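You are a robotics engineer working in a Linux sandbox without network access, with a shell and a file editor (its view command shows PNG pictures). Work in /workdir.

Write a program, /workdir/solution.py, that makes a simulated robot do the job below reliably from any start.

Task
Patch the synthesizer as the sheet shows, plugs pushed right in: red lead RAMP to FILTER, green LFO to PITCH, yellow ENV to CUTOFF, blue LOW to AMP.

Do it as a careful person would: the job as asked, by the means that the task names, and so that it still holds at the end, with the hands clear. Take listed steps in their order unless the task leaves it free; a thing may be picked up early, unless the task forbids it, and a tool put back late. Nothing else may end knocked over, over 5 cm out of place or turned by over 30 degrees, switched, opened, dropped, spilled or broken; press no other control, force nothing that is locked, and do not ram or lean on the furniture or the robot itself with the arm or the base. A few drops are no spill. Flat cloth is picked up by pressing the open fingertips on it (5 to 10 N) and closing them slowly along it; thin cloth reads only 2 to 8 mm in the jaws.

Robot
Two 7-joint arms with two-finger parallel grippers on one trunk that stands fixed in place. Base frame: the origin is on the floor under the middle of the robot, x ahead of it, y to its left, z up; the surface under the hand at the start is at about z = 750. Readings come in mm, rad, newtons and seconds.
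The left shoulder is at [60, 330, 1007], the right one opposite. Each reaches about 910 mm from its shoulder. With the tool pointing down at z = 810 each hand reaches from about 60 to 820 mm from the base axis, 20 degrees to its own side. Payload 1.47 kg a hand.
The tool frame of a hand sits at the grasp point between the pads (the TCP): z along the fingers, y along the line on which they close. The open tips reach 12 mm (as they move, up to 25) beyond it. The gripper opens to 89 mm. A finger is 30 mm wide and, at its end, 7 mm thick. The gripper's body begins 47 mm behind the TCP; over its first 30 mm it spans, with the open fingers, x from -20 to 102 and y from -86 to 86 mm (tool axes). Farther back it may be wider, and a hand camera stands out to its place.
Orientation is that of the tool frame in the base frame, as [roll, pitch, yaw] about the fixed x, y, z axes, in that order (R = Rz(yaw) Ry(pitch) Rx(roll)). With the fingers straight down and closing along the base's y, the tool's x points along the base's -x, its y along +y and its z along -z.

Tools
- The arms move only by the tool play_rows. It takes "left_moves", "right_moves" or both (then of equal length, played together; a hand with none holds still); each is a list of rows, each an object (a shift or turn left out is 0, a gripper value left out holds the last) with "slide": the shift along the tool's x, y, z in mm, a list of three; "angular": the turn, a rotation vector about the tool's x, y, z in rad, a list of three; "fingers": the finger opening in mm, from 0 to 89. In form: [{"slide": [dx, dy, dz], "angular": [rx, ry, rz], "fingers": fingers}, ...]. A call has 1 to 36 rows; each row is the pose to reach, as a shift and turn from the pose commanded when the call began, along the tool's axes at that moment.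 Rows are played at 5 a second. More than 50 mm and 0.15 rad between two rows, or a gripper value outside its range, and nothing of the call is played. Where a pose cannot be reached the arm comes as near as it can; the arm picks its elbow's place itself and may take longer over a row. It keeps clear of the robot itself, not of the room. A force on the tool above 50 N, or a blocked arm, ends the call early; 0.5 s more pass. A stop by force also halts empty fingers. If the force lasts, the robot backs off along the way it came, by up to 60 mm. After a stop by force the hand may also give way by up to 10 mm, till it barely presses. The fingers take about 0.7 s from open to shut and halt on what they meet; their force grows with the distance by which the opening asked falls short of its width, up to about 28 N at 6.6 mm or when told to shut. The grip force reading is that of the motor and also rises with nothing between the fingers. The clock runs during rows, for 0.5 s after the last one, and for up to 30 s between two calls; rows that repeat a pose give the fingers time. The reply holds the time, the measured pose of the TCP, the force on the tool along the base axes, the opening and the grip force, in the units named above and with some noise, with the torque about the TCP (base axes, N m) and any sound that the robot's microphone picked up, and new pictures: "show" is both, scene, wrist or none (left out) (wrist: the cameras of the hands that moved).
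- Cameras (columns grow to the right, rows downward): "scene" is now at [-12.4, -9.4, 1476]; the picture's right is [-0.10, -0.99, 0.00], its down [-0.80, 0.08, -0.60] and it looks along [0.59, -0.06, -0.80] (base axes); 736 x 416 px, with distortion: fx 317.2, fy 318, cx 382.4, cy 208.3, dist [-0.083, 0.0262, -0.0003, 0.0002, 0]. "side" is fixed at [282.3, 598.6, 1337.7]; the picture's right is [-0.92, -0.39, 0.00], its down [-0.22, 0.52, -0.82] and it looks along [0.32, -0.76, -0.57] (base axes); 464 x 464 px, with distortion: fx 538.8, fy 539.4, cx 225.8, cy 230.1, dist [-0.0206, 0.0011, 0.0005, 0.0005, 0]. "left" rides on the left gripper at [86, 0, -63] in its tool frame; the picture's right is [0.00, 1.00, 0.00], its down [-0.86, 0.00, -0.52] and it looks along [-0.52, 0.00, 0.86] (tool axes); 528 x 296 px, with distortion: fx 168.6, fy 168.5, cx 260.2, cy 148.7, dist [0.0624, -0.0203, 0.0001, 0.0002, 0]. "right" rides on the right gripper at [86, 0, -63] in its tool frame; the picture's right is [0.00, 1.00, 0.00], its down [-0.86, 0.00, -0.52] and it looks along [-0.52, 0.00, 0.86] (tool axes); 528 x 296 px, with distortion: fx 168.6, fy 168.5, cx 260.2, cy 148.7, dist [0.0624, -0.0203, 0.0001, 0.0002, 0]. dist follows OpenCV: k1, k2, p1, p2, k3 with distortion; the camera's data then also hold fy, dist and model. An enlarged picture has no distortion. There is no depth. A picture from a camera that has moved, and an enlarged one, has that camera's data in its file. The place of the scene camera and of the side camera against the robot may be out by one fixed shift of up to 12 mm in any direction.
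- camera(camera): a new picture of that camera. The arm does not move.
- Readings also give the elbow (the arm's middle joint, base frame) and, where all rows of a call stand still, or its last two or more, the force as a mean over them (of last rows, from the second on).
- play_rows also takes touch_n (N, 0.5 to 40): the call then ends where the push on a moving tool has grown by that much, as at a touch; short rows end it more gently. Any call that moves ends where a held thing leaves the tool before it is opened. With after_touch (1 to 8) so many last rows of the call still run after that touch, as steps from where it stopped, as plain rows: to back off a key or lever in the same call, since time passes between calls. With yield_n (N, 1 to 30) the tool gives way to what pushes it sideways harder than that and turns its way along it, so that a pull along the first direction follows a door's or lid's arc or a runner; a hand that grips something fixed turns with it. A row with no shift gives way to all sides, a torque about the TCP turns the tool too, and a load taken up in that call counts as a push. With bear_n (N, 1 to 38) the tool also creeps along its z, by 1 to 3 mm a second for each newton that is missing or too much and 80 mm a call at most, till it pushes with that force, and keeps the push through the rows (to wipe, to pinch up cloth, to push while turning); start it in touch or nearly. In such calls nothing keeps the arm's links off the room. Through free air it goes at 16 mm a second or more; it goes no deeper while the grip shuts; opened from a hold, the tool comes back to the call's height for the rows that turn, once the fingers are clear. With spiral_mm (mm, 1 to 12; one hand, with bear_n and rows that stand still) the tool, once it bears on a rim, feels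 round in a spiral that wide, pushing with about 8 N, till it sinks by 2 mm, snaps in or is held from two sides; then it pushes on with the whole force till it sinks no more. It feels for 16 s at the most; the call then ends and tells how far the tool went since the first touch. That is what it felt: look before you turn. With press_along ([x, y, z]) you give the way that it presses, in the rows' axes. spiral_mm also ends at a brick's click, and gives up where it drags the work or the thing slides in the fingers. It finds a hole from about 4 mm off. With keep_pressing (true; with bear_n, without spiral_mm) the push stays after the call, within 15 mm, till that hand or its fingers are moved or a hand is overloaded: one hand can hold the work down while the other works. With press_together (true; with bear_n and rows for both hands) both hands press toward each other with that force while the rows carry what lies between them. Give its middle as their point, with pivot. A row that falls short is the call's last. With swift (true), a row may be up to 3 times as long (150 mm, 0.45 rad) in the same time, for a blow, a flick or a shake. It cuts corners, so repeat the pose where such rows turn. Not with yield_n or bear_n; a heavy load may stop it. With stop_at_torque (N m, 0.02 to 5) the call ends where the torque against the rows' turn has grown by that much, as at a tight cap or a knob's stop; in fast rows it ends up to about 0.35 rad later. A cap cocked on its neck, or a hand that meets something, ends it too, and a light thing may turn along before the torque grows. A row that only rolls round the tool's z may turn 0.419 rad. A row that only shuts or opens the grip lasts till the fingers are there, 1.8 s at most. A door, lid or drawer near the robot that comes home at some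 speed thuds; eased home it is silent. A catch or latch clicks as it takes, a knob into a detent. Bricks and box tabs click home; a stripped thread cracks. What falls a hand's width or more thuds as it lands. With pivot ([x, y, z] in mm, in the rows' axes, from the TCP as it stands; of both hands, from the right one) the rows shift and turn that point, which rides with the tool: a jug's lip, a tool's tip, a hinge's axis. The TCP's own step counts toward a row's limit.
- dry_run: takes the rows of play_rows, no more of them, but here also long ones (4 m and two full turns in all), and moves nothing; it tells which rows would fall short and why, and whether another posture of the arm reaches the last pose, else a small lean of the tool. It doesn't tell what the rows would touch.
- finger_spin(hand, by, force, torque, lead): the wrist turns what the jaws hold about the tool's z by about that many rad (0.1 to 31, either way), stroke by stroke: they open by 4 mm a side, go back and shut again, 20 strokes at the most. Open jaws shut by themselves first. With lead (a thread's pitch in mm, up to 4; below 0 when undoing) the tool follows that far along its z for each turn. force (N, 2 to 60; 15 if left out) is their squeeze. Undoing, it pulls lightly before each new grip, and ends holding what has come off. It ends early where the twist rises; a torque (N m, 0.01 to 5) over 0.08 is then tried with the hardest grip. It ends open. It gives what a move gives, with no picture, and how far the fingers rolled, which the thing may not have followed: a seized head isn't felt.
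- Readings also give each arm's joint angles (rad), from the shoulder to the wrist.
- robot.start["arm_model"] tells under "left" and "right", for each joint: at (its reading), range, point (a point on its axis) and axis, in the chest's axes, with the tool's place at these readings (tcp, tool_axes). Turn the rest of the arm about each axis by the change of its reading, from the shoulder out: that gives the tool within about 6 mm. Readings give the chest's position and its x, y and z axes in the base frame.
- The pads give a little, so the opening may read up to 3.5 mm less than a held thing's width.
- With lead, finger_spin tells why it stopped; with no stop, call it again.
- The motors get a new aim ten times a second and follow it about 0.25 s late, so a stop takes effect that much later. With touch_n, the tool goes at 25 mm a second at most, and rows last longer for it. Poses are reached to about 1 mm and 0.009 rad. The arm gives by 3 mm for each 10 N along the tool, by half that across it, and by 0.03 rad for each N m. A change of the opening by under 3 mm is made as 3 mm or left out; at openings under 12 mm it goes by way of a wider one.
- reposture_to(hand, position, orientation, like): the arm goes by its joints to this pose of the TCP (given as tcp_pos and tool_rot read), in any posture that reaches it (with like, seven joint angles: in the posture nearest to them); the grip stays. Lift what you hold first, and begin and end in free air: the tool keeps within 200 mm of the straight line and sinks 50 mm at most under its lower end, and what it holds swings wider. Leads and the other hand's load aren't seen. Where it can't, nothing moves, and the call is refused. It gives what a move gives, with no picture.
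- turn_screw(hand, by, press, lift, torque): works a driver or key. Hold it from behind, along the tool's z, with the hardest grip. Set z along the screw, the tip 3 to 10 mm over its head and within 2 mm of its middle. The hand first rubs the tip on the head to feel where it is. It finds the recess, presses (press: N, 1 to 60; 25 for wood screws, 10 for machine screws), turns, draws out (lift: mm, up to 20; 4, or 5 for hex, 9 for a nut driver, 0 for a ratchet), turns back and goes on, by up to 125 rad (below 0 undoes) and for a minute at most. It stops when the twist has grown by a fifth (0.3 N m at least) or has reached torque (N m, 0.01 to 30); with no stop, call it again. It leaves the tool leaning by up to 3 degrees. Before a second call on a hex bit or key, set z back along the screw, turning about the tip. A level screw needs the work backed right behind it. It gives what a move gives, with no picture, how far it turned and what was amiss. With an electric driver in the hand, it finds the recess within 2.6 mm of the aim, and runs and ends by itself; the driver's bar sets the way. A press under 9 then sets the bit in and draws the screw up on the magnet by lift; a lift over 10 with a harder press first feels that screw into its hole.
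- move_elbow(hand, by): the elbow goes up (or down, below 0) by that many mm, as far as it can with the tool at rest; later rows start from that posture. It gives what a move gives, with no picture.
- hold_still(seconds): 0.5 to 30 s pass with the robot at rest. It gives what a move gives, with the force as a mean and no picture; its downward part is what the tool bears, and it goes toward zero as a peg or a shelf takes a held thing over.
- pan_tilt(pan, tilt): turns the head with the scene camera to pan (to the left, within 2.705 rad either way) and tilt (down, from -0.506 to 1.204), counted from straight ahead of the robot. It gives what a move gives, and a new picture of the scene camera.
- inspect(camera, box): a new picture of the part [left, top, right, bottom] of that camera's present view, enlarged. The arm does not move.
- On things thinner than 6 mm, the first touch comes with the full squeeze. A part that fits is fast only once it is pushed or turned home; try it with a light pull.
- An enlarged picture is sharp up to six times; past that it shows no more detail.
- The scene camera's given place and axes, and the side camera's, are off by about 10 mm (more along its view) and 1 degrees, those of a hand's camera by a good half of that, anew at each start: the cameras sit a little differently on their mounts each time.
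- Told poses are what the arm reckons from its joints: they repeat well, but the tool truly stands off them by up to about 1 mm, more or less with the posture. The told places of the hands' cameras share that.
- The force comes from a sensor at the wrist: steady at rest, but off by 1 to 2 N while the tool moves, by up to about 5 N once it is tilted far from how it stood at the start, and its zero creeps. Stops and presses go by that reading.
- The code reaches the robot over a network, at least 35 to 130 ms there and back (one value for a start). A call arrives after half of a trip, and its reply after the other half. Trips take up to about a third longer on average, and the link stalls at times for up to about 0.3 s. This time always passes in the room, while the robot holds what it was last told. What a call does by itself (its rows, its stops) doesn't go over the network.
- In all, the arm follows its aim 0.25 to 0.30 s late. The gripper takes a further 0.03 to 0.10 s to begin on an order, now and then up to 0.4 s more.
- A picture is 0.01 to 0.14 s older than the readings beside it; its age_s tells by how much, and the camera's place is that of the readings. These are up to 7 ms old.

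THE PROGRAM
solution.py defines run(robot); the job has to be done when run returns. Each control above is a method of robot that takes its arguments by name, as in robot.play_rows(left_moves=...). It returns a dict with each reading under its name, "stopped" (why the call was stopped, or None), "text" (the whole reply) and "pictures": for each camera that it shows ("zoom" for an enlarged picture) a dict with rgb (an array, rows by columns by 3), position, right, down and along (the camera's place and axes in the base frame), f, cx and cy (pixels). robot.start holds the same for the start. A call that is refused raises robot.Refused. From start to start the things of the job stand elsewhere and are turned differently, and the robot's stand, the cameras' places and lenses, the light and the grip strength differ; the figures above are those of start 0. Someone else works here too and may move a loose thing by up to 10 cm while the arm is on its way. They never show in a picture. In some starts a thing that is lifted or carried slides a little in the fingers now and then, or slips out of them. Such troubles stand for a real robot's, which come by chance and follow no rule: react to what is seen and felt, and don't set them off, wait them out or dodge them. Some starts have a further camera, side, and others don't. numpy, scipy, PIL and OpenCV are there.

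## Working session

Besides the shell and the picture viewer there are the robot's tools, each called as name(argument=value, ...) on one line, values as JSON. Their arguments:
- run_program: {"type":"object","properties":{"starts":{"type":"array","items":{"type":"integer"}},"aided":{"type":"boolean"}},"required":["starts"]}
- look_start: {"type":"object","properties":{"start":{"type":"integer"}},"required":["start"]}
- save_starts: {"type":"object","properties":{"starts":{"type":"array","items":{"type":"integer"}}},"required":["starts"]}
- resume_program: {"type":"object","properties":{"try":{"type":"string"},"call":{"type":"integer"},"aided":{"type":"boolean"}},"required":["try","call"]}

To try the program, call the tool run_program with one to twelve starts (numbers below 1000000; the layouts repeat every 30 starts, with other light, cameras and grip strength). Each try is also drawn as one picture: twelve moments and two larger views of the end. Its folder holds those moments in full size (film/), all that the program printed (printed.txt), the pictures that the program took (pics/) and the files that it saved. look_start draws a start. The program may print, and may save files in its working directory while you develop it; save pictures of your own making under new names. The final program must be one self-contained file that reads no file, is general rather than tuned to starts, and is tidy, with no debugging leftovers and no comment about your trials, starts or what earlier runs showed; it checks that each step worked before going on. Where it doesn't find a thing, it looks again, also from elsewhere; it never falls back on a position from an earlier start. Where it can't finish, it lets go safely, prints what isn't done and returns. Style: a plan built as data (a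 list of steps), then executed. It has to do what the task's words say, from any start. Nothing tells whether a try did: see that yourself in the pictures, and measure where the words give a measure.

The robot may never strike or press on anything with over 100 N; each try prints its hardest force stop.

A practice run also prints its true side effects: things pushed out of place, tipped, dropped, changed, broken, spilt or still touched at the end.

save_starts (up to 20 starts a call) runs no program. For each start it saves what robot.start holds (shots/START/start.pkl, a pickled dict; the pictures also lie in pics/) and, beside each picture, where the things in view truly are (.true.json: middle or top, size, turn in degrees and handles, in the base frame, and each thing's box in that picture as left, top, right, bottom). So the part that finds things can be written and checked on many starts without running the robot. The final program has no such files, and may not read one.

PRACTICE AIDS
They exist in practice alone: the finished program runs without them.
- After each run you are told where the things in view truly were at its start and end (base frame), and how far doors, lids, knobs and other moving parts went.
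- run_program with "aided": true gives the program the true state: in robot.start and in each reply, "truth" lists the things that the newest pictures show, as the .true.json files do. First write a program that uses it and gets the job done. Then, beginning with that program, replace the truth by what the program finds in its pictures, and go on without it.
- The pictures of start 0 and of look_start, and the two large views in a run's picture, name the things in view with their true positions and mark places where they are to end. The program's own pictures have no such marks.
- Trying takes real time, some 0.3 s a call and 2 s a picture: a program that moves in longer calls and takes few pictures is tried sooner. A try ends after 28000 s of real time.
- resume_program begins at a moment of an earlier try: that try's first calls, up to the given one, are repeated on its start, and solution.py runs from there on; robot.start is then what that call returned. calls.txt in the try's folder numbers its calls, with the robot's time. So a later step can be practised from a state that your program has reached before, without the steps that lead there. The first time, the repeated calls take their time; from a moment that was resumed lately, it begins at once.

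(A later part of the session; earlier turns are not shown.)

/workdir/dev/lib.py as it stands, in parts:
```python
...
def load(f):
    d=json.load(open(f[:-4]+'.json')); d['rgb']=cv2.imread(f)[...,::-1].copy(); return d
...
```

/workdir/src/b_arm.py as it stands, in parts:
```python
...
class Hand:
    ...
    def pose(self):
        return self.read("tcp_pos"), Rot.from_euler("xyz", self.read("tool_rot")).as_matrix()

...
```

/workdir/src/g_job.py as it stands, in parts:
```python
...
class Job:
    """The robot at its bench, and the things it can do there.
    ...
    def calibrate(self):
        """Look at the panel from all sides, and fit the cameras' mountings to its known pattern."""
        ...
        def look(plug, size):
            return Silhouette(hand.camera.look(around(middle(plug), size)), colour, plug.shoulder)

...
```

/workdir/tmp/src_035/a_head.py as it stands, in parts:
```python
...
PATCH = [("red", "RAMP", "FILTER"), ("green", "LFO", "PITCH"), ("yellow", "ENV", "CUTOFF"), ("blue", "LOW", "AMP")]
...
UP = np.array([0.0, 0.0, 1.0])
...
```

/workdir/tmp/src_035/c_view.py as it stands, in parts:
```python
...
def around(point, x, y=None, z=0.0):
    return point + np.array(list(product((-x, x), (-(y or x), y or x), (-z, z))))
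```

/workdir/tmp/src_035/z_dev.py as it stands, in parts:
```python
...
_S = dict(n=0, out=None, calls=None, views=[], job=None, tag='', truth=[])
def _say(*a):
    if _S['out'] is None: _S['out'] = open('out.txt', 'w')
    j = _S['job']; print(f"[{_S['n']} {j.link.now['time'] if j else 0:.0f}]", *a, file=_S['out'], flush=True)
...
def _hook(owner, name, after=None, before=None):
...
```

View /workdir/tmp/m.png

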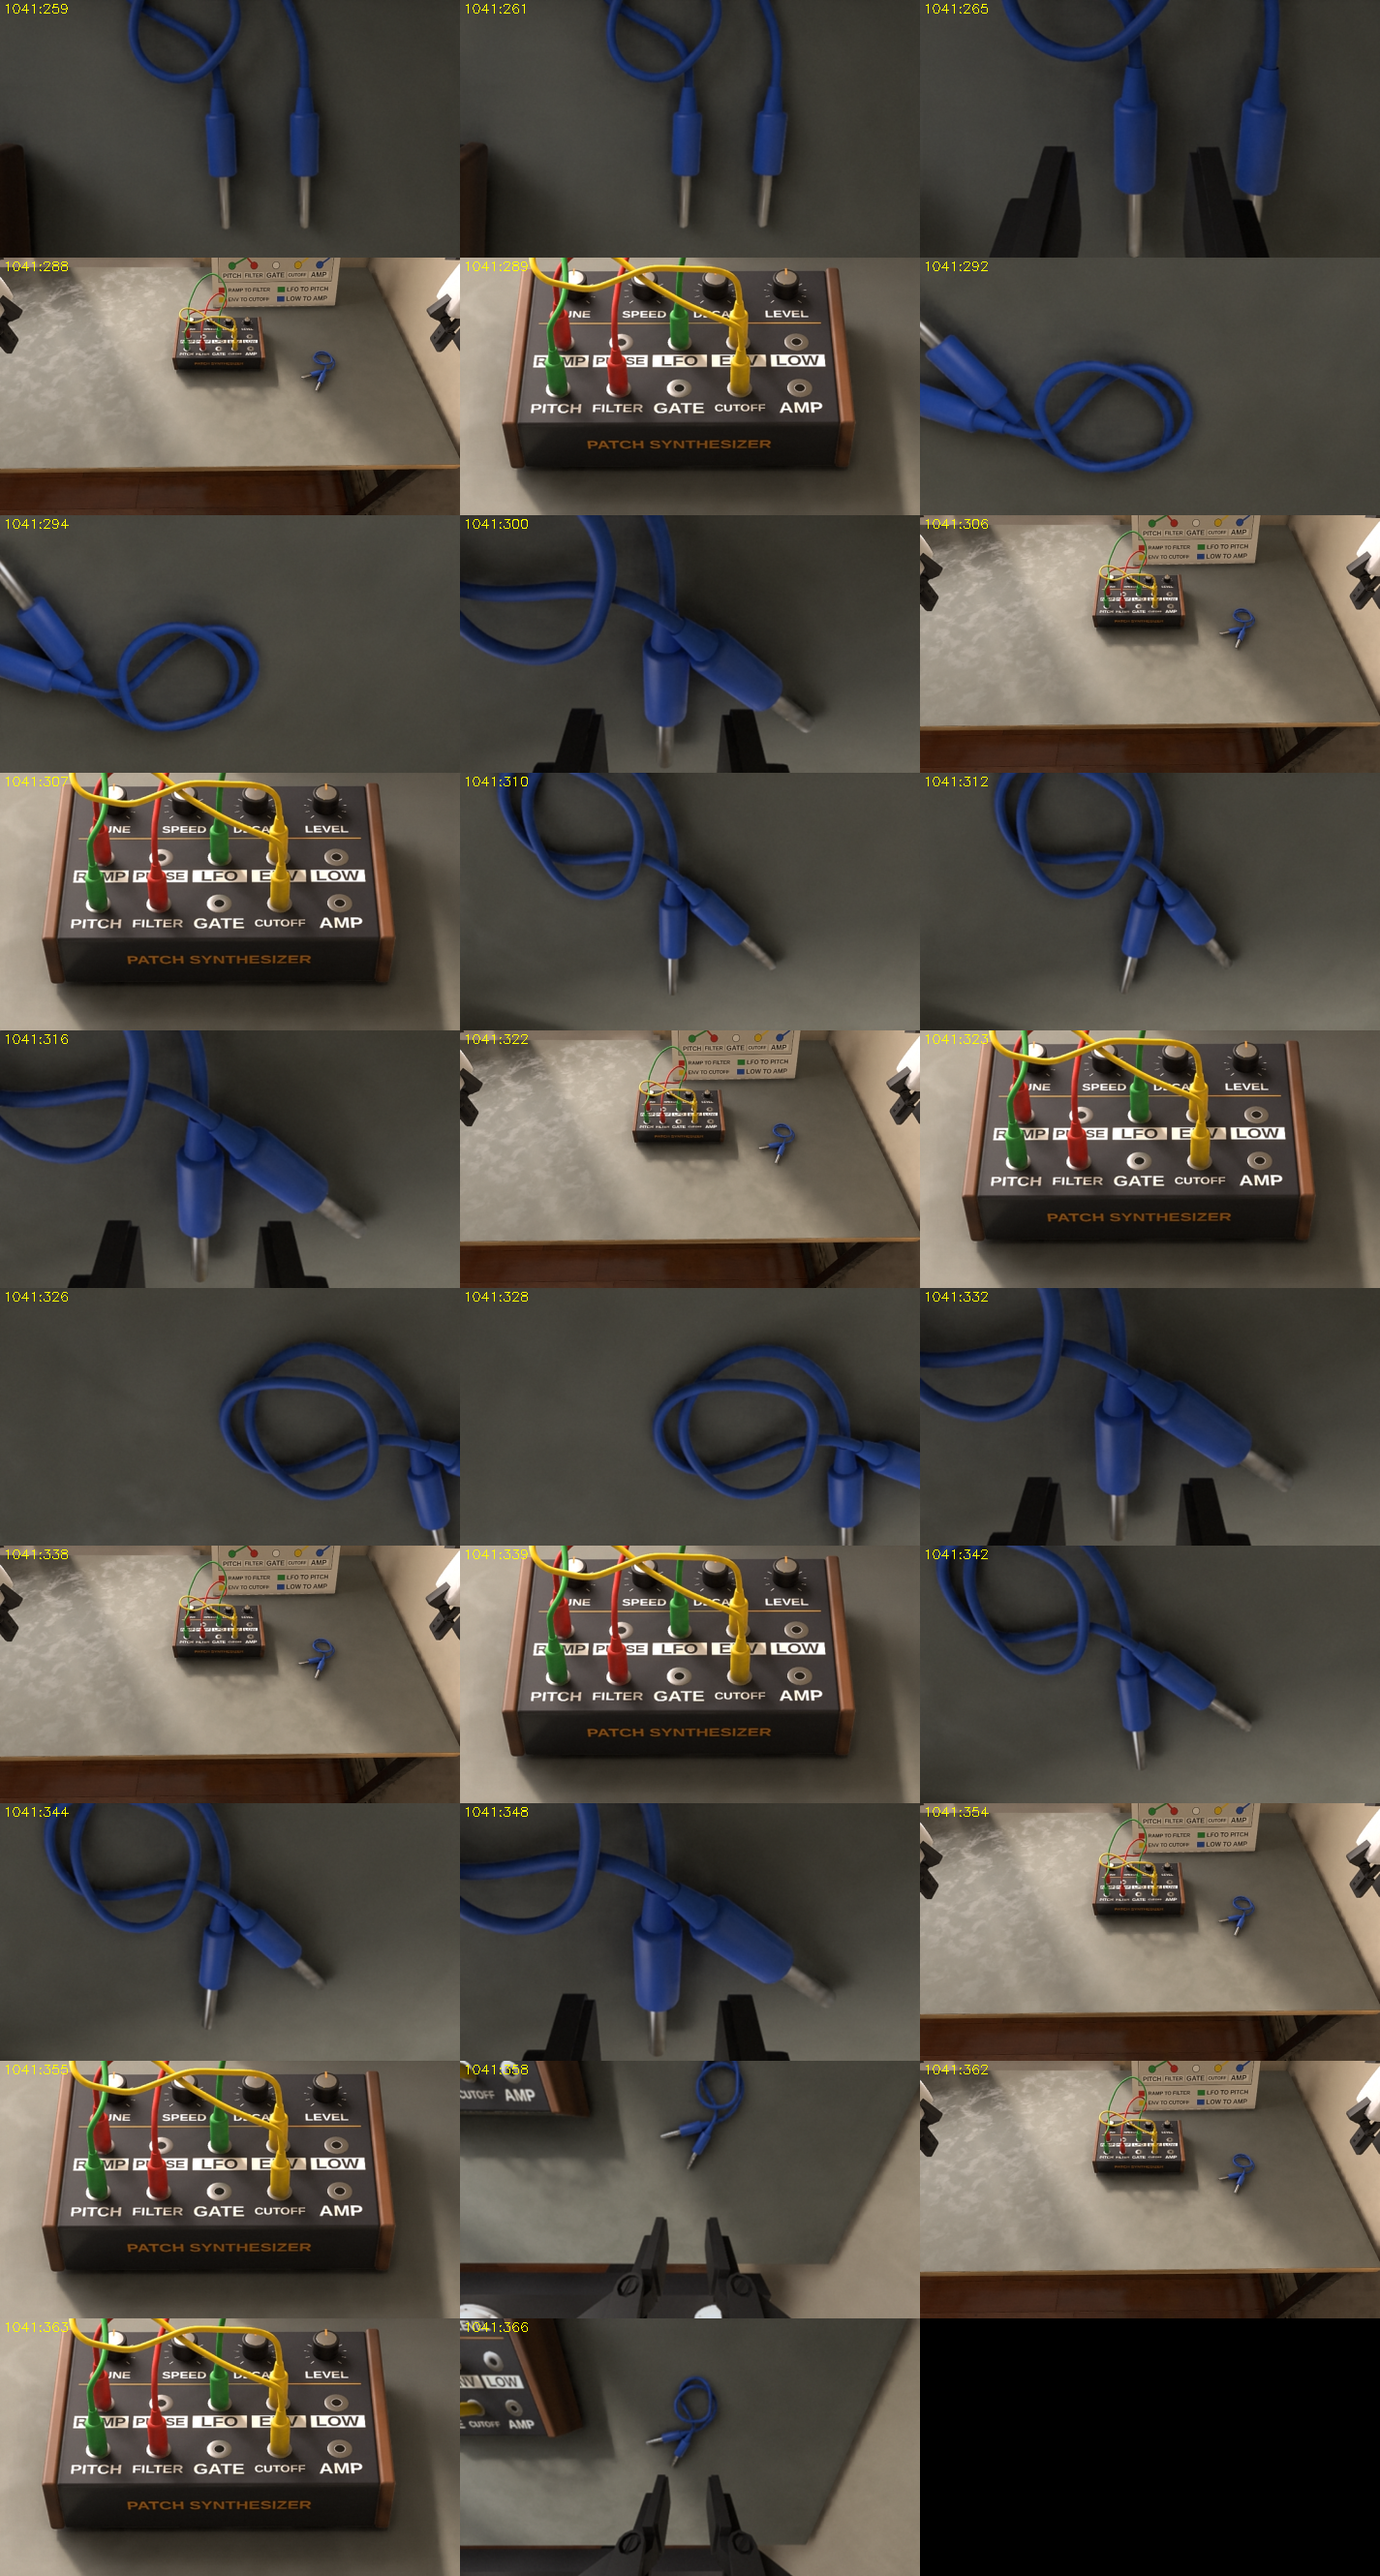

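```bash
cd /workdir; ls dev src tmp | tr '\n' ' '; echo; cat dev/mk.sh; cat src/z_dev.py; cat src/y_*.py | head -120
```

```text
dev: b0.py e1.py e2.py k0.py lib.py mk.sh mock.py  src: a_head.py b_arm.py c_view.py d_panel.py e_plugs.py f_bench.py g_job.py t_survey.py y_blind.py y_exp.py y_force.py y_pd.py y_pd2.py z_dev.py  tmp: b.py c.py c21.py cal.py d_panel_old.py dbg.py fh.py flip.py g.py h.py h2.pkl h2.py h3.py hue.py j.py j2.py jj.py kin.py lay.py lfo.py m.png m0.png marks.py mk1.py mock.txt mock_after.txt mock_before.txt mont.py mp.py o.sh ov.py ov0.png ov1.png ov2.png ov2.py ov3.png ov3.py ov4.png p.py path.py pd.py reachlay.py reg.py s.py self.py sheet.py sol_022.py sol_025.py sol_030.py sol_032dev.py sol_035.py sol_042.py src_014 src_022 src_025 src_028 src_030 src_032 src_034 src_035 sub.py sw.pkl sw.py sw2.py t.py t2.py teth.py under.py v.py w.py way.py x_peck.py x_tilt.py 
#!/bin/bash
cd /workdir; cat src/a_head.py src/b_arm.py src/c_view.py src/d_panel.py src/e_plugs.py src/f_bench.py src/g_job.py "$@" > solution.py; python3 -m py_compile solution.py; wc -l solution.py


# ---- development hooks
import pickle as _pickle, time as _time, traceback as _tb
np.set_printoptions(precision=1, suppress=True, linewidth=220)
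_S = dict(n=0, out=None, calls=None, views=[], job=None, tag='', truth=[])
def _say(*a):
    if _S['out'] is None: _S['out'] = open('out.txt', 'w')
    j = _S['job']; print(f"[{_S['n']} {j.link.now['time'] if j else 0:.0f}]", *a, file=_S['out'], flush=True)
_call = Link.call
def _logged(self, name, **k):
    if _S['calls'] is None: _S['calls'] = open('calls.log', 'w')
    _S['n'] += 1
    try: r = _call(self, name, **k)
    except Refusal as e:
        _S['n'] -= 1; _say('REFUSED', str(e)[:160]); raise
    h = k.get('hand') or ('left' if 'left_moves' in k else 'right' if 'right_moves' in k else None)
    if 'truth' in r and r.get('pictures'): _S['truth'] = r['truth']
    line = f"{_S['n']} {r.get('time')} {_S['tag']} {name} "
    if h: line += f"{h[0]} {r[h+'_tcp_pos']} F{r[h+'_wrist_force']} op {r[h+'_opening']} {r[h+'_grasp_force']} q{np.round(r[h+'_joint angles'],1)} {({a:b for a,b in k.items() if a in ('touch_n','bear_n')}) or ''} {r.get('heard') or ''} {(r['stopped'] or '')[:110]} {[v for a,v in r.items() if 'since the' in a] or ''}"
    print(line, file=_S['calls'], flush=True)
    if h and (r.get('heard') or k.get('touch_n', 0) > 20 or (r['stopped'] and 'as much as was asked' not in r['stopped'] and 'bear_n' not in k)): _say('  *', line[len(str(_S['n'])):].replace('stopped in row', 'row')[:260])
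    return r
Link.call = _logged
_look = Camera.look
def _looked(self, points=None):
    v = _look(self, points); j = _S['job']; v.n = _S['n']
    _S['views'].append(dict(n=_S['n'], tag=_S['tag'], cam=self.name, fix=self.fix.copy(), truth=_S['truth'], pose=self.hand.pose if self.hand else None,
                            held=tuple(self.hand.held) if self.hand and self.hand.held else None, panel=(j.bench.panel.pose, j.bench.panel.z)))
    _pickle.dump(_S['views'], open('views.pkl', 'wb')); return v
Camera.look = _looked
def _err(plug, colour):
    ts = [t for t in _S['truth'] if t['name'] == colour + ' plug']
    if not ts: return ''
    c = plug.shoulder + 6.5 * plug.tail; t = min(ts, key=lambda t: dist(t['centre'], c)); a = heading((t['yaw'] - 90) * DEG)
    d = c - t['centre']
    if t['tilt'] < 30: return f"err {d} tilt {t['tilt']}/{np.arccos(plug.tail[2])/DEG:.0f}"
    return f"err along/across/z {np.array([d@a, d@np.cross(UP,a), d[2]])} yaw {wrap(azimuth_of(plug.tail)-azimuth_of(a))/DEG:.0f} slope {90-t['tilt']}/{np.arcsin(plug.tail[2])/DEG:.0f}"
def _hook(owner, name, after=None, before=None):
    f = getattr(owner, name)
    def g(j, *a, **k):
        tag = _S['tag']; _S['tag'] = name
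        if owner is Job: _S['job'] = j
        try:
            if before: before(j, *a)
            r = f(j, *a, **k)
            if after: after(j, r, *a)
            return r
        finally: _S['tag'] = tag
    setattr(owner, name, g)
def _snap(j, *a):
    if DEV_PICS: j.scene.look(around(j.bench.panel.to_base([-80, 0, 60]), 200, 380)); _say('  pic', _S['tag'])
def _perr(j):
    t = [t for t in _S['truth'] if t['name'] == 'patch synthesizer']; p = j.bench.panel
    return f"perr {p.to_base([1,0,0])[:2]-t[0]['centre'][:2]} {p.yaw/DEG-t[0]['yaw']-90:.1f}" if t else ''
def _surveyed(j, r):
    b = j.bench
    if _S.get('last') != _S['n']: _say('survey', b.panel.pose * [1, 1, 57.3], len(b.seated), ' '.join(f'{c[0]}{p.shoulder[0]:.0f},{p.shoulder[1]:.0f},{azimuth_of(p.tail)/DEG:.0f}' for c, ps in b.loose.items() for p in ps))
    _S['last'] = _S['n']
_hook(Job, 'take_stock'); _hook(Job, 'survey', _surveyed)
_hook(Job, 'calibrate', lambda j, r: _say('calibrated', j.bench.panel.pose * [1, 1, 57.3], round(j.bench.panel.z, 1), [c.fix * [1, 1, 1, 57, 57, 57] for c in [j.scene] + [h.camera for h in j.hands]]))
_hook(Panel, 'calibrate', lambda p, r, s: _say('  cal', round(r, 2), [len(x[1]) for x in s]))
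_hook(Job, 'plug_in', before=lambda j, *a: (_say('== ', *a), _S.update(colour=a[0])))
_hook(Job, 'pick_up'); _hook(Job, 'lift'); _hook(Job, 'unplug', lambda j, h, m: _say('  UNPLUGGED', h.side)); _hook(Job, 'seek', lambda j, r, c: _say('  sought', r.shoulder, _err(r, c))); _hook(Job, 'pinch', lambda j, h, *a: _say('  pinch', a[0], a[2], h and (h.side, h.pose[0], h.width))); _hook(Job, 'clear_jack'); _hook(Job, 'push_home'); _hook(Job, 'find_hole', lambda j, r, h, p, R: _say('  hole', r, (h.pose[0] - p) @ np.array([forward(R), np.cross(UP, forward(R)), UP]).T)); _hook(Job, 'aim', lambda j, r, h, m: _say('  hold', _err(h.plug, m.colour), 'CORD' if m.jack in j.blocked else ''))
_hook(Job, 'best_grasp', lambda j, g, *a: _say('  no grasp') if g is None else _say(f"  grasp {g.hand.side} lean {g.grip.lean/DEG:.0f} {(round(g.grip.roll/DEG, 0), *g.grip[3:], *([g.grip.start] if g.grip.start != PAD_START else []))} cost {g.cost:.1f} {'' if g.direct else 'RELOC'}", g.plug.shoulder, g.plug.tail * 10, _err(g.plug, a[2].colour)))
_hook(Job, 'close_on', lambda j, r, h, p, g: _say('  shut', h.read('opening'), h.read('grasp_force'), _err(p, _S['colour']), 'dz', (middle(h.plug) - middle(p))))
_hook(Panel, 'see_jack', lambda p, r, v, jack: v.camera.hand and _say('  jack', None if r is None else r - p.to_base(JACKS[jack])))
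_hook(Job, 'raise_lead', lambda j, r, h, f: _say('  raised', f, 'CAUGHT' if r else '', h.pose[0]))
_hook(Job, 'tip_case', lambda j, r, h, e: _say('  case lifted', r, e))
_hook(Job, 'lay_out', lambda j, r, *a: _say('  laid', j.bench.loose[a[1].colour][0].shoulder))
_hook(Job, 'carry', lambda j, r, h, *a: (_say('  carried az', round((azimuth_of(h.pose[1][:, 2]) - j.bench.panel.yaw) / DEG), h.joints),))
_mh = measure_held
def measure_held(s, p, a):
    r = _mh(s, p, a)
    if p.tail[2] > 0: _say('  swivel', round(np.arccos(min(r.tail @ p.tail, 1)) / DEG), round(s.likeness(r), 2))
    return r
_hook(Job, 'put_down', lambda j, r, h, *a: _say('  put down', h.pose[0]))
_hook(Job, 'insert', lambda j, r, *a: _say('  inserted'))
_print = print
def print(*a, **k):
    if 'file' not in k:
        _say('!!', *a); e = __import__('sys').exc_info()[1]
        if e is not None and not isinstance(e, Trouble): _say('TRACE', _tb.format_exc()[-700:].replace('\n', ' / '))
    _print(*a, **k)
DEV_PICS = True
_sight = Panel.sight
def _blind(p, view, guess, reach):
    r = _sight(p, view, guess, reach); j = _S['job']
    if _S['tag'] == 'survey':
        if view.camera.hand: _say('  ABOVE', r and (r[0] * [1, 1, 57.3], len(r[1])))
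        elif len(j.bench.seated) in (4, 7): _say('  BLIND', r and (r[0] * [1, 1, 57.3], len(r[1]))); return None
    return r
Panel.sight = _blind

def run(robot):
    np.set_printoptions(precision=2, suppress=True, linewidth=200)
    import pickle
    S0 = pickle.load(open('/workdir/shots/13/start.pkl', 'rb'))
    print('arm_model' in robot.start)
    class R:
        start = {**S0, **robot.start, 'pictures': S0['pictures']}
        def __getattr__(s, k): return getattr(robot, k)
    job = Job(R()); b = job.bench; link = job.link
    b.panel.pose = np.array([502.9, -80.4, 2.4 * DEG]); b.edge, b.wall = b.panel.pose[:2] - (335, 540)
    b.seated = dict(FILTER='red', RAMP='red', PITCH='green'); b.loose = {c: [] for c in COLOURS}
    hand = job.hands[0]; hand.held = plug_in_hand(9 * DEG, 6, 5); hand.width = 13.5
    sw = Hand.swing
    def swing(h, q):
        pos, rot, P, _ = h.arm.forward(q); L = h.arm.links(P)
        info = f"{q} {pos[0].round()} {P[0, [3, 4, 6]].round().tolist()} room {h.room(q, b.case() + b.things(), hull(14)):.0f} table {h.room(q, b.furniture()[:1], hull(14)):.0f} mast {h.room(q, b.furniture()[2:], hull(14)):.0f}"
        try: sw(h, q); print('ok ', info)
        except Refusal as e:
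            p, r = h.pose
            d = robot.dry_run(left_moves=[dict(slide=((pos[0] - p) @ r).tolist(), angular=(turn_between(r, rot[0]) @ r).tolist())])
            print('REF', info, d['text'][:200]); raise
    Hand.swing = swing
    r = job.hands[1]; print(r.joints, r.read('elbow')); r.shift(-30*UP); job.park(r); print(r.joints, r.read('elbow'))
    q0 = hand.joints
    for k in range(3):
        try: job.carry(hand, Move('green', 'LFO', 'PITCH', True))
        except Trouble as t: print(t)
        print('back')
        try: hand.slide(hand.pose[0] - 100 * forward(hand.pose[1])); p,R_,_,_=hand.arm.forward(q0); job.go(hand,[[(p[0],R_[0])]])
        except Trouble as t: print(t); break
_bg = Job.best_grasp
def _forced(j, hands, plugs, move):
    pick = list(COLOURS)[int(abs(j.link.robot.start['left_tcp_pos'][0]) * 10) % 4]
    if move.tied and move.colour == pick and not _S.get('forced'):
        _S['forced'] = True; _say('  FORCED'); return None
    return _bg(j, hands, plugs, move)
Job.best_grasp = _forced

import os as _os
_ins = Job.insert
_once = Counter()
def _insert(self, hand, move):
    if move.jack in _os.environ['F'].split() and _once[move.jack] < int(_os.environ.get('N', 1)):
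        _once[move.jack] += 1; self.refusals.append((move.jack, forward(hand.pose[1]))); raise Trouble('forced')
    return _ins(self, hand, move)
Job.insert = _insert
_ins = Job.insert
_once = Counter()
def _insert(self, hand, move):
    k = int(abs(self.link.robot.start['left_tcp_pos'][0]) * 10)
    if move.jack in (("CUTOFF", "RAMP"), ("PITCH", "LOW"), ("AMP", "LFO"), ("FILTER", "ENV"))[k % 4] and not _once[move.jack]:
        _once[move.jack] += 1; self.refusals.append((move.jack, forward(hand.pose[1]))); raise Trouble('forced')
    return _ins(self, hand, move)
Job.insert = _insert
```

```bash
cd /workdir; cat dev/lib.py | head -80; cat tmp/sub.py; cat runs/042_start1041/pics/$(ls runs/042_start1041/pics | grep zoom.json | tail -1); ls runs/042_start1041
```

```text
import sys,json,glob,pickle,cv2,numpy as np,time
np.set_printoptions(precision=2,suppress=True,linewidth=200)
def build(parts):
    g={}; exec(compile(''.join(open('/workdir/src/'+p).read() for p in parts),'sol','exec'),g); return g
class Cam:
    def __init__(s,name): s.name=name; s.fix=np.zeros(6); s.doubt=np.array([10,10,30,.0175,.0175,.0175])*(1 if name=='scene' else .6)
def load(f):
    d=json.load(open(f[:-4]+'.json')); d['rgb']=cv2.imread(f)[...,::-1].copy(); return d
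def draw(G,im,view,plug,col=(255,255,255),k=1):
    s=G['Silhouette'].__new__(G['Silhouette']); s.view=view
    side,back=s.bearings(plug); along,radius,angle=G['OUTLINE'].T[:,:,None]
    P=plug.shoulder+along*plug.tail+radius*(np.cos(angle)*side+np.sin(angle)*back)
    for p in view.project(np.vstack([P,plug.shoulder-30*plug.tail])): cv2.circle(im,tuple(int(round(c)) for c in ((p+.5)*k-.5)*8),6,col,-1,cv2.LINE_AA,3)
def tile(ims,cols,out='/workdir/tmp/m.png'):
    rows=[]
    for i in range(0,len(ims),cols):
        r=ims[i:i+cols];H=max(m.shape[0] for m in r)
        rows.append(np.hstack([np.pad(m,((0,H-m.shape[0]),(0,0),(0,0))) for m in r]))
    W=max(r.shape[1] for r in rows)
    cv2.imwrite(out,np.vstack([np.pad(r,((0,0),(0,W-r.shape[1]),(0,0))) for r in rows]))
def views(run):
    run='/workdir/runs/'+run.replace('_','_start'); V=pickle.load(open(run+'/views.pkl','rb')); F=sorted(glob.glob(run+'/pics/*_zoom.png'),key=lambda f:int(f.split('/')[-1].split('_')[0]))
    for v,f in zip(V,F[-len(V):] if len(F)>len(V)+1 else F): v['file']=f
    return [v for v in V if 'file' in v]
def sub(f,a,b):
    f='/workdir/src/'+f; s=open(f).read(); assert s.count(a)==1,(f,a,s.count(a)); open(f,'w').write(s.replace(a,b))
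{"position": [-9.8, -0.0, 1478.7], "right": [-0.0006, -1.0, 0.0], "down": [-0.7841, 0.0004, -0.6206], "along": [0.6206, -0.0004, -0.7841], "f": 1903.9, "cx": 417.4, "cy": 364.8, "age_s": 0.029}calls.txt
film
film.png
pics
printed.txt
solution.py
```

save_starts(starts=[1041])

```text
shots/1041: start.pkl, pics/000_scene.true.json, pics/000_right.true.json, pics/000_left.true.json, pics/000_side.true.json
```

```bash
cd /workdir; ls runs/042_start1041/pics | head -30 | tr '\n' ' '; head -40 runs/042_start1041/calls.txt | tr '\n' ';'; cat runs/042_start1041/pics/*scene.json | head -c 1200; cat tmp/o.sh; cat tmp/v.py
```

```text
000_left.json 000_left.png 000_right.json 000_right.png 000_scene.json 000_scene.png 000_side.json 000_side.png 010_scene.json 010_scene.png 011_zoom.json 011_zoom.png 012_zoom.json 012_zoom.png 016_zoom.json 016_zoom.png 019_zoom.json 019_zoom.png 023_zoom.json 023_zoom.png 031_zoom.json 031_zoom.png 034_zoom.json 034_zoom.png 038_zoom.json 038_zoom.png 043_zoom.json 043_zoom.png 045_zoom.json 045_zoom.png 1 1.8 s play_rows;2 5.7 s reposture_to;3 6.5 s play_rows;4 8.7 s play_rows;5 10.8 s reposture_to;6 13.2 s reposture_to;7 13.9 s play_rows;8 15.1 s pan_tilt;9 15.2 s inspect;10 17.4 s inspect;11 22.1 s reposture_to;12 22.9 s play_rows;13 23.0 s inspect;14 25.3 s reposture_to;15 26.1 s play_rows;16 26.2 s inspect;17 30.8 s reposture_to;18 31.6 s play_rows;19 31.6 s inspect;20 34.4 s play_rows;21 37.1 s reposture_to;22 37.9 s play_rows;23 41.5 s reposture_to;24 42.3 s play_rows;25 42.3 s inspect;26 44.7 s reposture_to;27 45.5 s play_rows;28 45.6 s inspect;29 49.8 s reposture_to;30 50.6 s play_rows;31 50.6 s inspect;32 52.8 s play_rows;33 55.6 s reposture_to;34 56.4 s play_rows;35 61.0 s inspect;36 61.5 s inspect;37 66.4 s reposture_to;38 67.2 s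 play_rows;39 67.2 s inspect;40 68.6 s play_rows;{"position": [-9.3, 12.7, 1480.4], "right": [0.1361, -0.9907, 0.0], "down": [-0.7657, -0.1051, -0.6346], "along": [0.6287, 0.0863, -0.7729], "f": 326.5, "cx": 382.4, "cy": 208.3, "fy": 327.3, "dist": [-0.083, 0.0262, -0.0003, 0.0002, 0], "model": "radial", "age_s": 0.039}{"position": [-9.8, -0.0, 1478.7], "right": [-0.0005, -1.0, 0.0], "down": [-0.7841, 0.0004, -0.6207], "along": [0.6207, -0.0003, -0.7841], "f": 326.5, "cx": 382.4, "cy": 208.3, "fy": 327.3, "dist": [-0.083, 0.0262, -0.0003, 0.0002, 0], "model": "radial", "age_s": 0.036}#!/bin/bash
# short log of a run
for r in "$@"; do echo "#### $r"; grep -v "  cal \|survey\|  raised 4.0  \|inserted\|calibrated" /workdir/runs/${r/_/_start}/out.txt | python3 -c "
import sys,re
o='';last=''
nums=lambda s:','.join(str(round(float(x))) for x in re.findall(r'-?\d+\.?\d*',s))
for l in sys.stdin:
    m=re.match(r'\[(\d+) (\d+)\] +(.*)',l)
    if not m: continue
    n,t,s=m.groups()
    if s.startswith('=='): o+='\n'+n+' '+s.split()[2]
    elif s.startswith('grasp'): g=re.match(r'grasp (.)\w+ lean (\S+) \((.*?)\) cost (\S+) (RELOC)? *\[ *(\S+) +(\S+)',s); last=f' {g[1]} L{g[2]}'+('' if g[3]=='0.0, 28, 6.0' else ' '+g[3])+f' {g[5] or \"\"}({float(g[6]):.0f},{float(g[7]):.0f})'
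    elif s.startswith('shut'): o+=last
    elif s.startswith('laid'): o+=' lay('+','.join(nums(s).split(',')[:2])+')'
    elif s.startswith('carried'): o+=' az'+s.split()[2]
    elif s.startswith('jack'): o+=' J?' if 'None' in s else ''
    elif s.startswith('hold'): o+=' t'+(re.findall(r'tilt (\d+)',s) or ['X'])[0]+(' CORD' if 'CORD' in s else '')
    elif s.startswith('hole'): o+=' h('+nums(s)+')'+('' if 'True' in s else 'NO')
    elif s.startswith('swivel'): o+=' sw'+s[7:] if int(s.split()[1])>8 or float(s.split()[2])<0.62 else ''
    elif s.startswith('*') and 'push_home' in s and 'touch_n' in s: o+=' ok' if 'snap ' in s and 'passed' not in s else f' [{n}: '+re.search(r', ([\d.]+)\] F',s)[1]+(' snap 50N]' if 'snap ' in s else ' NO]')
    elif s.startswith('*') and 'push_home' in s and 'bear_n' in s: o+=' ok' if 'snap' in s and 'passed' not in s else ' ['+n+' '+s[-90:]+']'
    elif s.startswith('put down'): o+=' put('+nums(s)+')'
    elif s.startswith('REFUSED'): o+=' R'
    elif s.startswith('raised'): o+=' CAUGHT' if 'CAUGHT' in s else ''
    elif s.startswith('case lifted'): o+=' tip'+s[11:]
    elif s.startswith('!!'): o+=' | '+n+' '+s.split(': ',1)[-1][:45]
    else: o+=' | '+n+' '+s[:130]
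print(o.strip())"; done
import sys; sys.path.insert(0,'/workdir/dev')
from lib import *
# usage: v.py cols scale run:n,n,tag ...
cols,sc=int(sys.argv[1]),float(sys.argv[2]); ims=[]
for a in sys.argv[3:]:
    run,sel=a.split(':'); V=views(run)
    for v in V:
        ok=False
        for s in sel.split(','):
            if s==str(v['n']) or s==v['tag'] or s==v['tag']+'.'+v['cam']: ok=True
            if '-' in s and int(s.split('-')[0])<=v['n']<=int(s.split('-')[1]): ok=True
        if ok:
            im=cv2.imread(v['file']); k=sc*528/im.shape[1]; im=cv2.resize(im,(int(528*sc),int(296*sc)),interpolation=cv2.INTER_AREA if k<1 else cv2.INTER_CUBIC)
            cv2.putText(im,f"{a.split(':')[0][4:]}:{v['n']} {v['tag']}",(3,13),0,.45,(0,255,255)); ims.append(im)
tile(ims,cols)
```

```bash
cd /workdir; cat > src/y_resume.py <<'EOF'

# ---- resume from a clean run: replays the calibration from its pictures
import glob as _glob, json as _json
def _load(f):
    d = _json.load(open(f[:-4] + '.json')); d['rgb'] = cv2.imread(f)[..., ::-1].copy(); return d
_init = Job.__init__
def _resumed(self, robot):
    run, entered = RESUME
    d = '/workdir/runs/' + run.replace('_', '_start') + '/pics/'
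    S0 = _pickle.load(open(f'/workdir/shots/{run.split("_")[1]}/start.pkl', 'rb'))
    class R:
        start = S0
        def __getattr__(s, k): return getattr(robot, k)
    _init(self, R()); _S['job'] = self
    zooms = iter(sorted(_glob.glob(d + '*_zoom.png'))); scenes = iter(sorted(_glob.glob(d + '*_scene.png'))[1:])
    self.link.call = lambda name, **k: {'pictures': {'zoom': _load(next(zooms))} if name == 'inspect' else {'scene': _load(next(scenes))}}
    self.go = self.park = lambda *a, **k: 0
    while not self.ready:
        try: self.calibrate()
        except Trouble as t: _say('replay', t)
    del self.link.call, self.go, self.park
    _S['views'].clear()
    self.link.now.update({k: v for k, v in robot.start.items() if k != 'pictures'})
    b = self.bench
    for colour, back, front in PATCH:
        for j in (back, front):
            if j in entered.split(): b.entered[j] = b.seated[j] = colour; b.home.add(j)
Job.__init__ = _resumed
EOF
cat > src/y_snap.py <<'EOF'

def _snap2(j, r, h, *a):
    j.scene.look(np.vstack([around(h.pose[0], 90, 90, 20), around(h.pose[0] * [1, 1, 0] + 750 * UP, 90, 90)]))
for _n in ('lift', 'lay_out', 'put_down'): _hook(Job, _n, _snap2)
EOF
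echo "RESUME = ('042_1041', 'RAMP FILTER LFO PITCH ENV CUTOFF')" > tmp/res.py
dev/mk.sh src/z_dev.py src/y_resume.py src/y_snap.py tmp/res.py
```

```text
1943 solution.py
```

resume_program(try="042_start1041", call=254, aided=true)

```text
start 1041: the program ran to its end; ended at 1488 s after 368 calls; force stops 0; side effects: none; picture: runs/044_start1041/film.png
truly, at the start (base frame, mm): red patch lead middle [810.0, 238.0, 753.0]; red plug middle [699.0, 308.0, 757.0], turned 67.0 degrees; red plug middle [682.0, 270.0, 757.0], turned 67.0 degrees; green patch lead middle [619.0, 233.0, 753.0]; green plug middle [498.0, 209.0, 757.0], turned 111.0 degrees; green plug middle [514.0, 171.0, 757.0], turned 111.0 degrees; yellow patch lead middle [634.0, -160.0, 753.0]; yellow plug middle [511.0, -114.0, 757.0], turned 79.0 degrees; yellow plug middle [503.0, -155.0, 757.0], turned 79.0 degrees; blue patch lead middle [812.0, -193.0, 756.0]; blue plug middle [740.0, -209.0, 757.0], turned 97.0 degrees; blue plug middle [746.0, -251.0, 757.0], turned 97.0 degrees; synthesizer level knob middle [708.0, -64.0, 814.0], turned to 135.0 degrees (shut 0.0, open 270.0); patch synthesizer middle [652.0, 20.0, 779.0], turned -90.0 degrees
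truly, at the end (base frame, mm): red patch lead middle [687.0, 52.0, 872.0]; red plug middle [604.0, 65.0, 813.0], turned 115.0 degrees; red plug middle [652.0, 110.0, 813.0], turned 131.0 degrees; green patch lead middle [683.0, 57.0, 908.0]; green plug middle [604.0, 110.0, 813.0], turned 15.0 degrees; green plug middle [652.0, 20.0, 813.0], turned 123.0 degrees; yellow patch lead middle [631.0, 43.0, 891.0]; yellow plug middle [652.0, -25.0, 813.0], turned 122.0 degrees; yellow plug middle [604.0, -25.0, 813.0], turned -167.0 degrees; blue patch lead middle [592.0, -100.0, 867.0]; blue plug middle [604.0, -70.0, 813.0], turned -23.0 degrees; blue plug middle [652.0, -70.0, 813.0], turned -137.0 degrees
truly, parts that move: synthesizer level knob turns from 0 (shut) to 270 (open) degrees: 135 at the start, 135 to 135 on the way, 135 at the end; synthesizer tune knob turns from 0 (shut) to 270 (open) degrees: 135 at the start, 135 to 135 on the way, 135 at the end; synthesizer speed knob turns from 0 (shut) to 270 (open) degrees: 135 at the start, 135 to 135 on the way, 135 at the end; synthesizer decay knob turns from 0 (shut) to 270 (open) degrees: 135 at the start, 135 to 135 on the way, 135 at the end
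The synthesizer is patched.
```

```bash
cd /workdir; cp tmp/sol_042.py solution.py; tmp/o.sh 044_1041; python3 tmp/v.py 4 0.66 044_1041:pick_up.scene,lift,lay_out,put_down,plug_in,survey.scene
```

```text
#### 044_1041
2 AMP r L-12 RELOC(738,-251) lay(409,-132) put(578,-218,780)
38 AMP r L9 (488,-103) lay(400,-69) az90 t0 h(-1,0,19) ok
79 LOW | 79 no grasp | 87 *  779.9 unplug play_rows r [600.6, -88.8, 872.5] F[1.4, -1.6, 1.7] op 14.0 27.5 q[ 0.1  0.6 -0.   1.9  1.6  1.4 -2.5] {'touch_n': | 88 UNPLUGGED right lay(410,-5) az90 t1 h(1,0,18) ok
115 LOW | 115 no grasp | 123 *  868.1 unplug play_rows r [601.2, -89.5, 872.5] F[1.2, -1.7, 1.6] op 14.0 27.5 q[ 0.   0.6  0.   1.9  1.6  1.3 -2.5] {'touch_n': | 124 UNPLUGGED right lay(439,52) az98 t0 h(-1,0,19) ok
152 LOW | 152 no grasp | 160 *  958.6 unplug play_rows r [599.6, -89.1, 871.9] F[1.3, -2.1, 1.8] op 13.7 28.1 q[ 0.2  0.6 -0.1  2.   1.8  1.3 -2.6] {'touch_n': | 161 UNPLUGGED right lay(399,-68) az98 t7 h(4,0,23) ok
189 LOW | 189 no grasp | 197 *  1056.6 unplug play_rows r [601.2, -89.2, 872.6] F[1.4, -1.9, 1.4] op 14.0 27.7 q[-0.   0.6  0.   1.9  1.6  1.3 -2.5] {'touch_n' | 198 UNPLUGGED right lay(410,-132) az98 t1 h(-2,1,12) ok
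225 LOW | 225 no grasp | 233 *  1157.7 unplug play_rows r [601.3, -89.4, 872.0] F[1.8, -2.1, 1.6] op 14.0 28.0 q[ 0.1  0.6 -0.1  1.9  1.7  1.4 -2.5] {'touch_n' | 234 UNPLUGGED right lay(410,-5) az97 t1 h(-1,1,19) ok
262 LOW | 262 no grasp | 270 *  1248.0 unplug play_rows r [602.0, -89.3, 872.2] F[1.6, -1.9, 1.4] op 13.7 27.9 q[ 0.1  0.6 -0.1  1.9  1.6  1.4 -2.5] {'touch_n' | 271 UNPLUGGED right lay(438,-189) az105 t0 h(-1,0,18) ok
298 LOW | 298 no grasp | 306 *  1336.8 unplug play_rows r [601.6, -90.0, 872.6] F[1.7, -1.9, 1.8] op 14.0 27.5 q[ 0.   0.6 -0.   1.9  1.6  1.4 -2.5] {'touch_n' | 307 UNPLUGGED right lay(439,52) az90 sw9 0.07 t0 CORD h(-1,1,19) ok
335 LOW r L9 10.0, 20, 3.5 (525,-45) az82 t1 h(-2,2,12) ok | 368 !! The synthesizer is patched.
```

View /workdir/tmp/m.png

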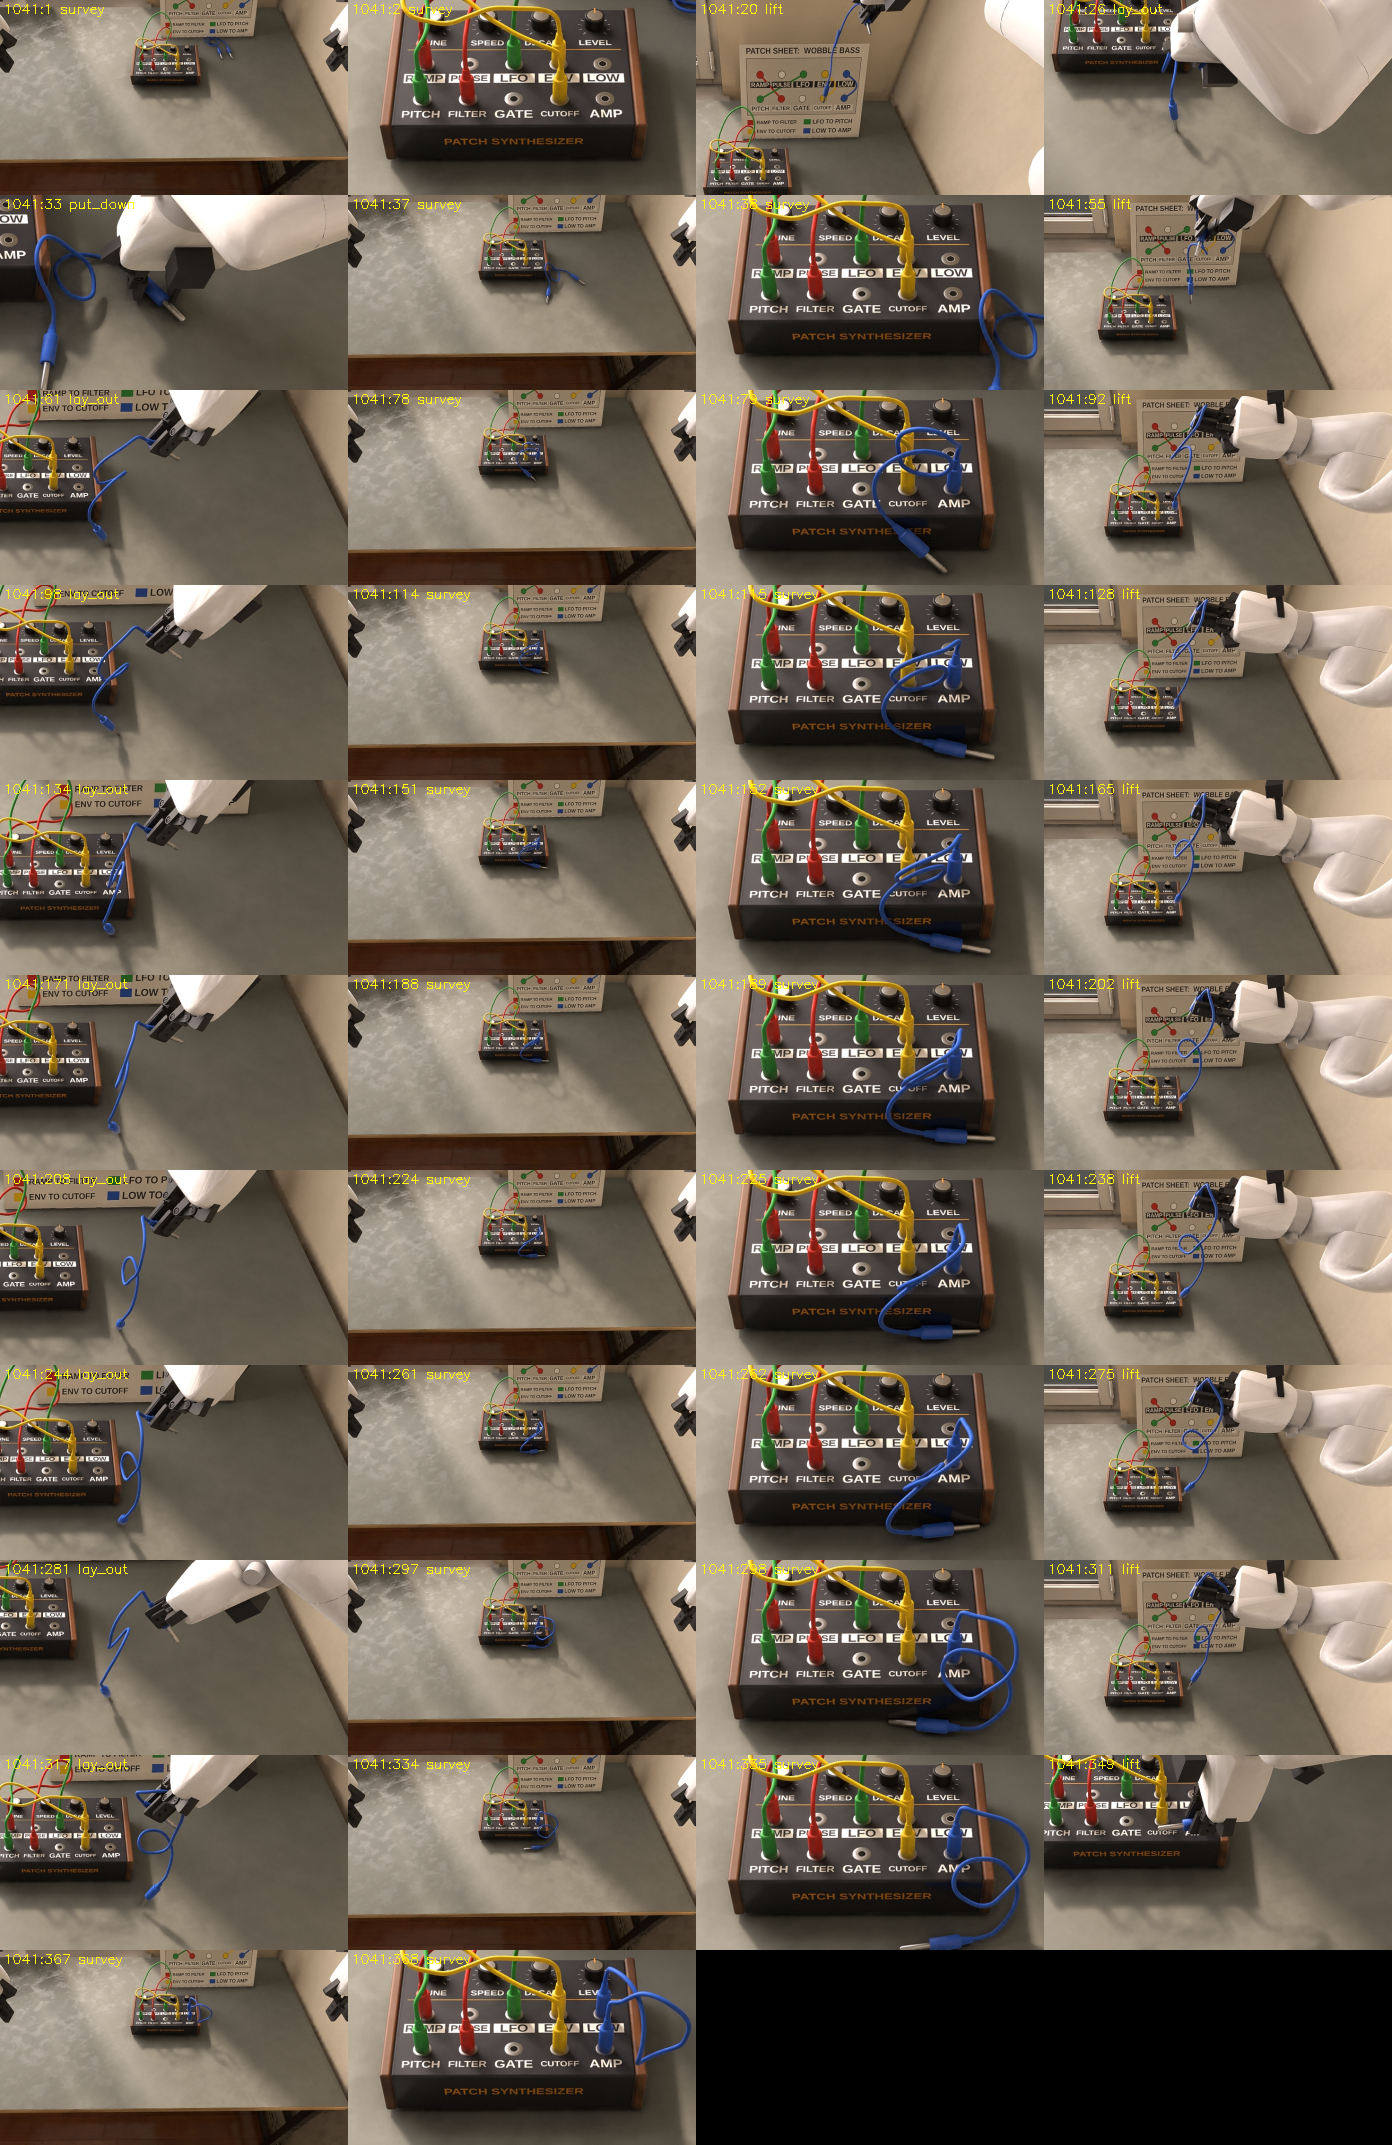

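```bash
cd /workdir; for d in runs/*; do s=${d##*start}; if [ $((s % 30)) = 21 ]; then echo $d $(tail -1 $d/printed.txt); fi; done; for d in runs/0[23]*; do s=${d##*start}; if [ $((s % 30)) = 21 ] && [ -f $d/out.txt ]; then r=${d#runs/}; tmp/o.sh ${r/_start/_} | tail -4 | cut -c1-400; fi; done
```

```text
runs/009_start21 IndexError: list index out of range
runs/014_start21 Not done: push a yellow plug into CUTOFF; push a blue plug into LOW; push a blue plug into AMP
runs/022_start21 Not done: push a blue plug into LOW
runs/025_start21 Not done: push a blue plug into LOW
runs/027_start51 Not done: push a blue plug into LOW
runs/028_start81 The synthesizer is patched.
runs/029_start111 The synthesizer is patched.
runs/032_start201 The synthesizer is patched.
runs/042_start1041 Not done: push a blue plug into AMP; push a blue plug into LOW
runs/044_start1041 The synthesizer is patched.
414 LOW | 414 no grasp | 417 pinch [586.4 -42.9 758.8] 105 None | 417 there is no way to take hold of the blue lead
422 LOW | 422 no grasp | 425 pinch [586.4 -42.9 758.8] 125 None | 425 there is no way to take hold of the blue lead
430 LOW | 430 no grasp | 433 pinch [586.  -42.6 758.8] 145 None | 433 there is no way to take hold of the blue lead
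438 LOW | 438 no grasp | 441 pinch [585.9 -43.1 758.8] 165 None | 441 there is no way to take hold of the blue lead | 446 push a blue plug into LOW
654 LOW r L-25 0.0, 20, 6.0 RELOC(530,-34) put(608,-253,785)
682 LOW | 687 the hand's camera does not show the plug wher
692 LOW | 697 the hand's camera does not show the plug wher
702 LOW | 702 no grasp | 709 *  1668.2 unplug play_rows r [608.0, -90.2, 873.5] F[-1.1, -1.0, 0.3] op 13.9 28.2 q[-0.1  0.8  0.2  1.6  1.3  1.4 -2.4] {'touch_n | 710 UNPLUGGED right lay(400,-66) az90 J? t1 CORD h(0,0,20) ok | 735 push a blue plug into LOW
534 LOW | 548 the fingers shut to 0.0 mm, which is not a pl
554 LOW | 568 a finger came down on something beside the pl
573 LOW | 586 a finger came down on something beside the pl
591 LOW | 602 the hand's camera does not show the plug wher | 607 push a blue plug into LOW
279 AMP r L9 0.0, 20, 6.0 (520,-299) lay(400,-71) az90 t1 h(0,0,19) ok
318 LOW | 318 no grasp | 325 *  722.8 unplug play_rows r [601.8, -90.4, 873.3] F[-0.2, 0.9, -0.5] op 13.7 24.3 q[-0.2  0.6  0.2  1.9  1.5  1.2 -2.5] {'touch_n' | 326 UNPLUGGED right lay(409,-7) az97 t4 h(2,0,23) ok
352 LOW | 364 the fingers shut to 0.0 mm, which is not a pl
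370 LOW r L9 (470,-54) az98 t3 h(-1,0,18) ok | 402 !! The synthesizer is patched.
245 AMP r L-12 RELOC(739,-252) lay(410,-132) put(534,-269,780)
278 AMP r L9 (522,-260) lay(400,-69) az83 t4 h(-1,1,20) ok
317 LOW | 317 no grasp | 325 *  793.8 unplug play_rows r [602.6, -89.9, 873.3] F[-1.1, 2.0, -6.6] op 13.9 27.5 q[ 0.1  0.6 -0.1  1.9  1.7  1.4 -2.5] {'touch_n' | 326 UNPLUGGED right lay(410,-6) az90 t3 h(2,0,19) ok
352 LOW r L9 (500,-84) az105 t1 h(-4,2,20) ok | 383 !! The synthesizer is patched.
245 AMP r L-12 RELOC(733,-210) lay(408,-132) put(576,-219,779)
278 AMP r L9 (568,-228) lay(399,-68) az97 t1 h(0,0,20) ok
317 LOW | 317 no grasp | 324 *  733.3 unplug play_rows r [600.6, -89.3, 872.9] F[-4.7, 1.1, -4.3] op 13.7 27.5 q[-0.2  0.6  0.3  1.9  1.5  1.2 -2.5] {'touch_n' | 325 UNPLUGGED right lay(409,-5) az90 t0 h(0,0,12) ok
351 LOW r L9 (505,-38) az75 t1 h(-2,0,19) ok | 383 !! The synthesizer is patched.
```

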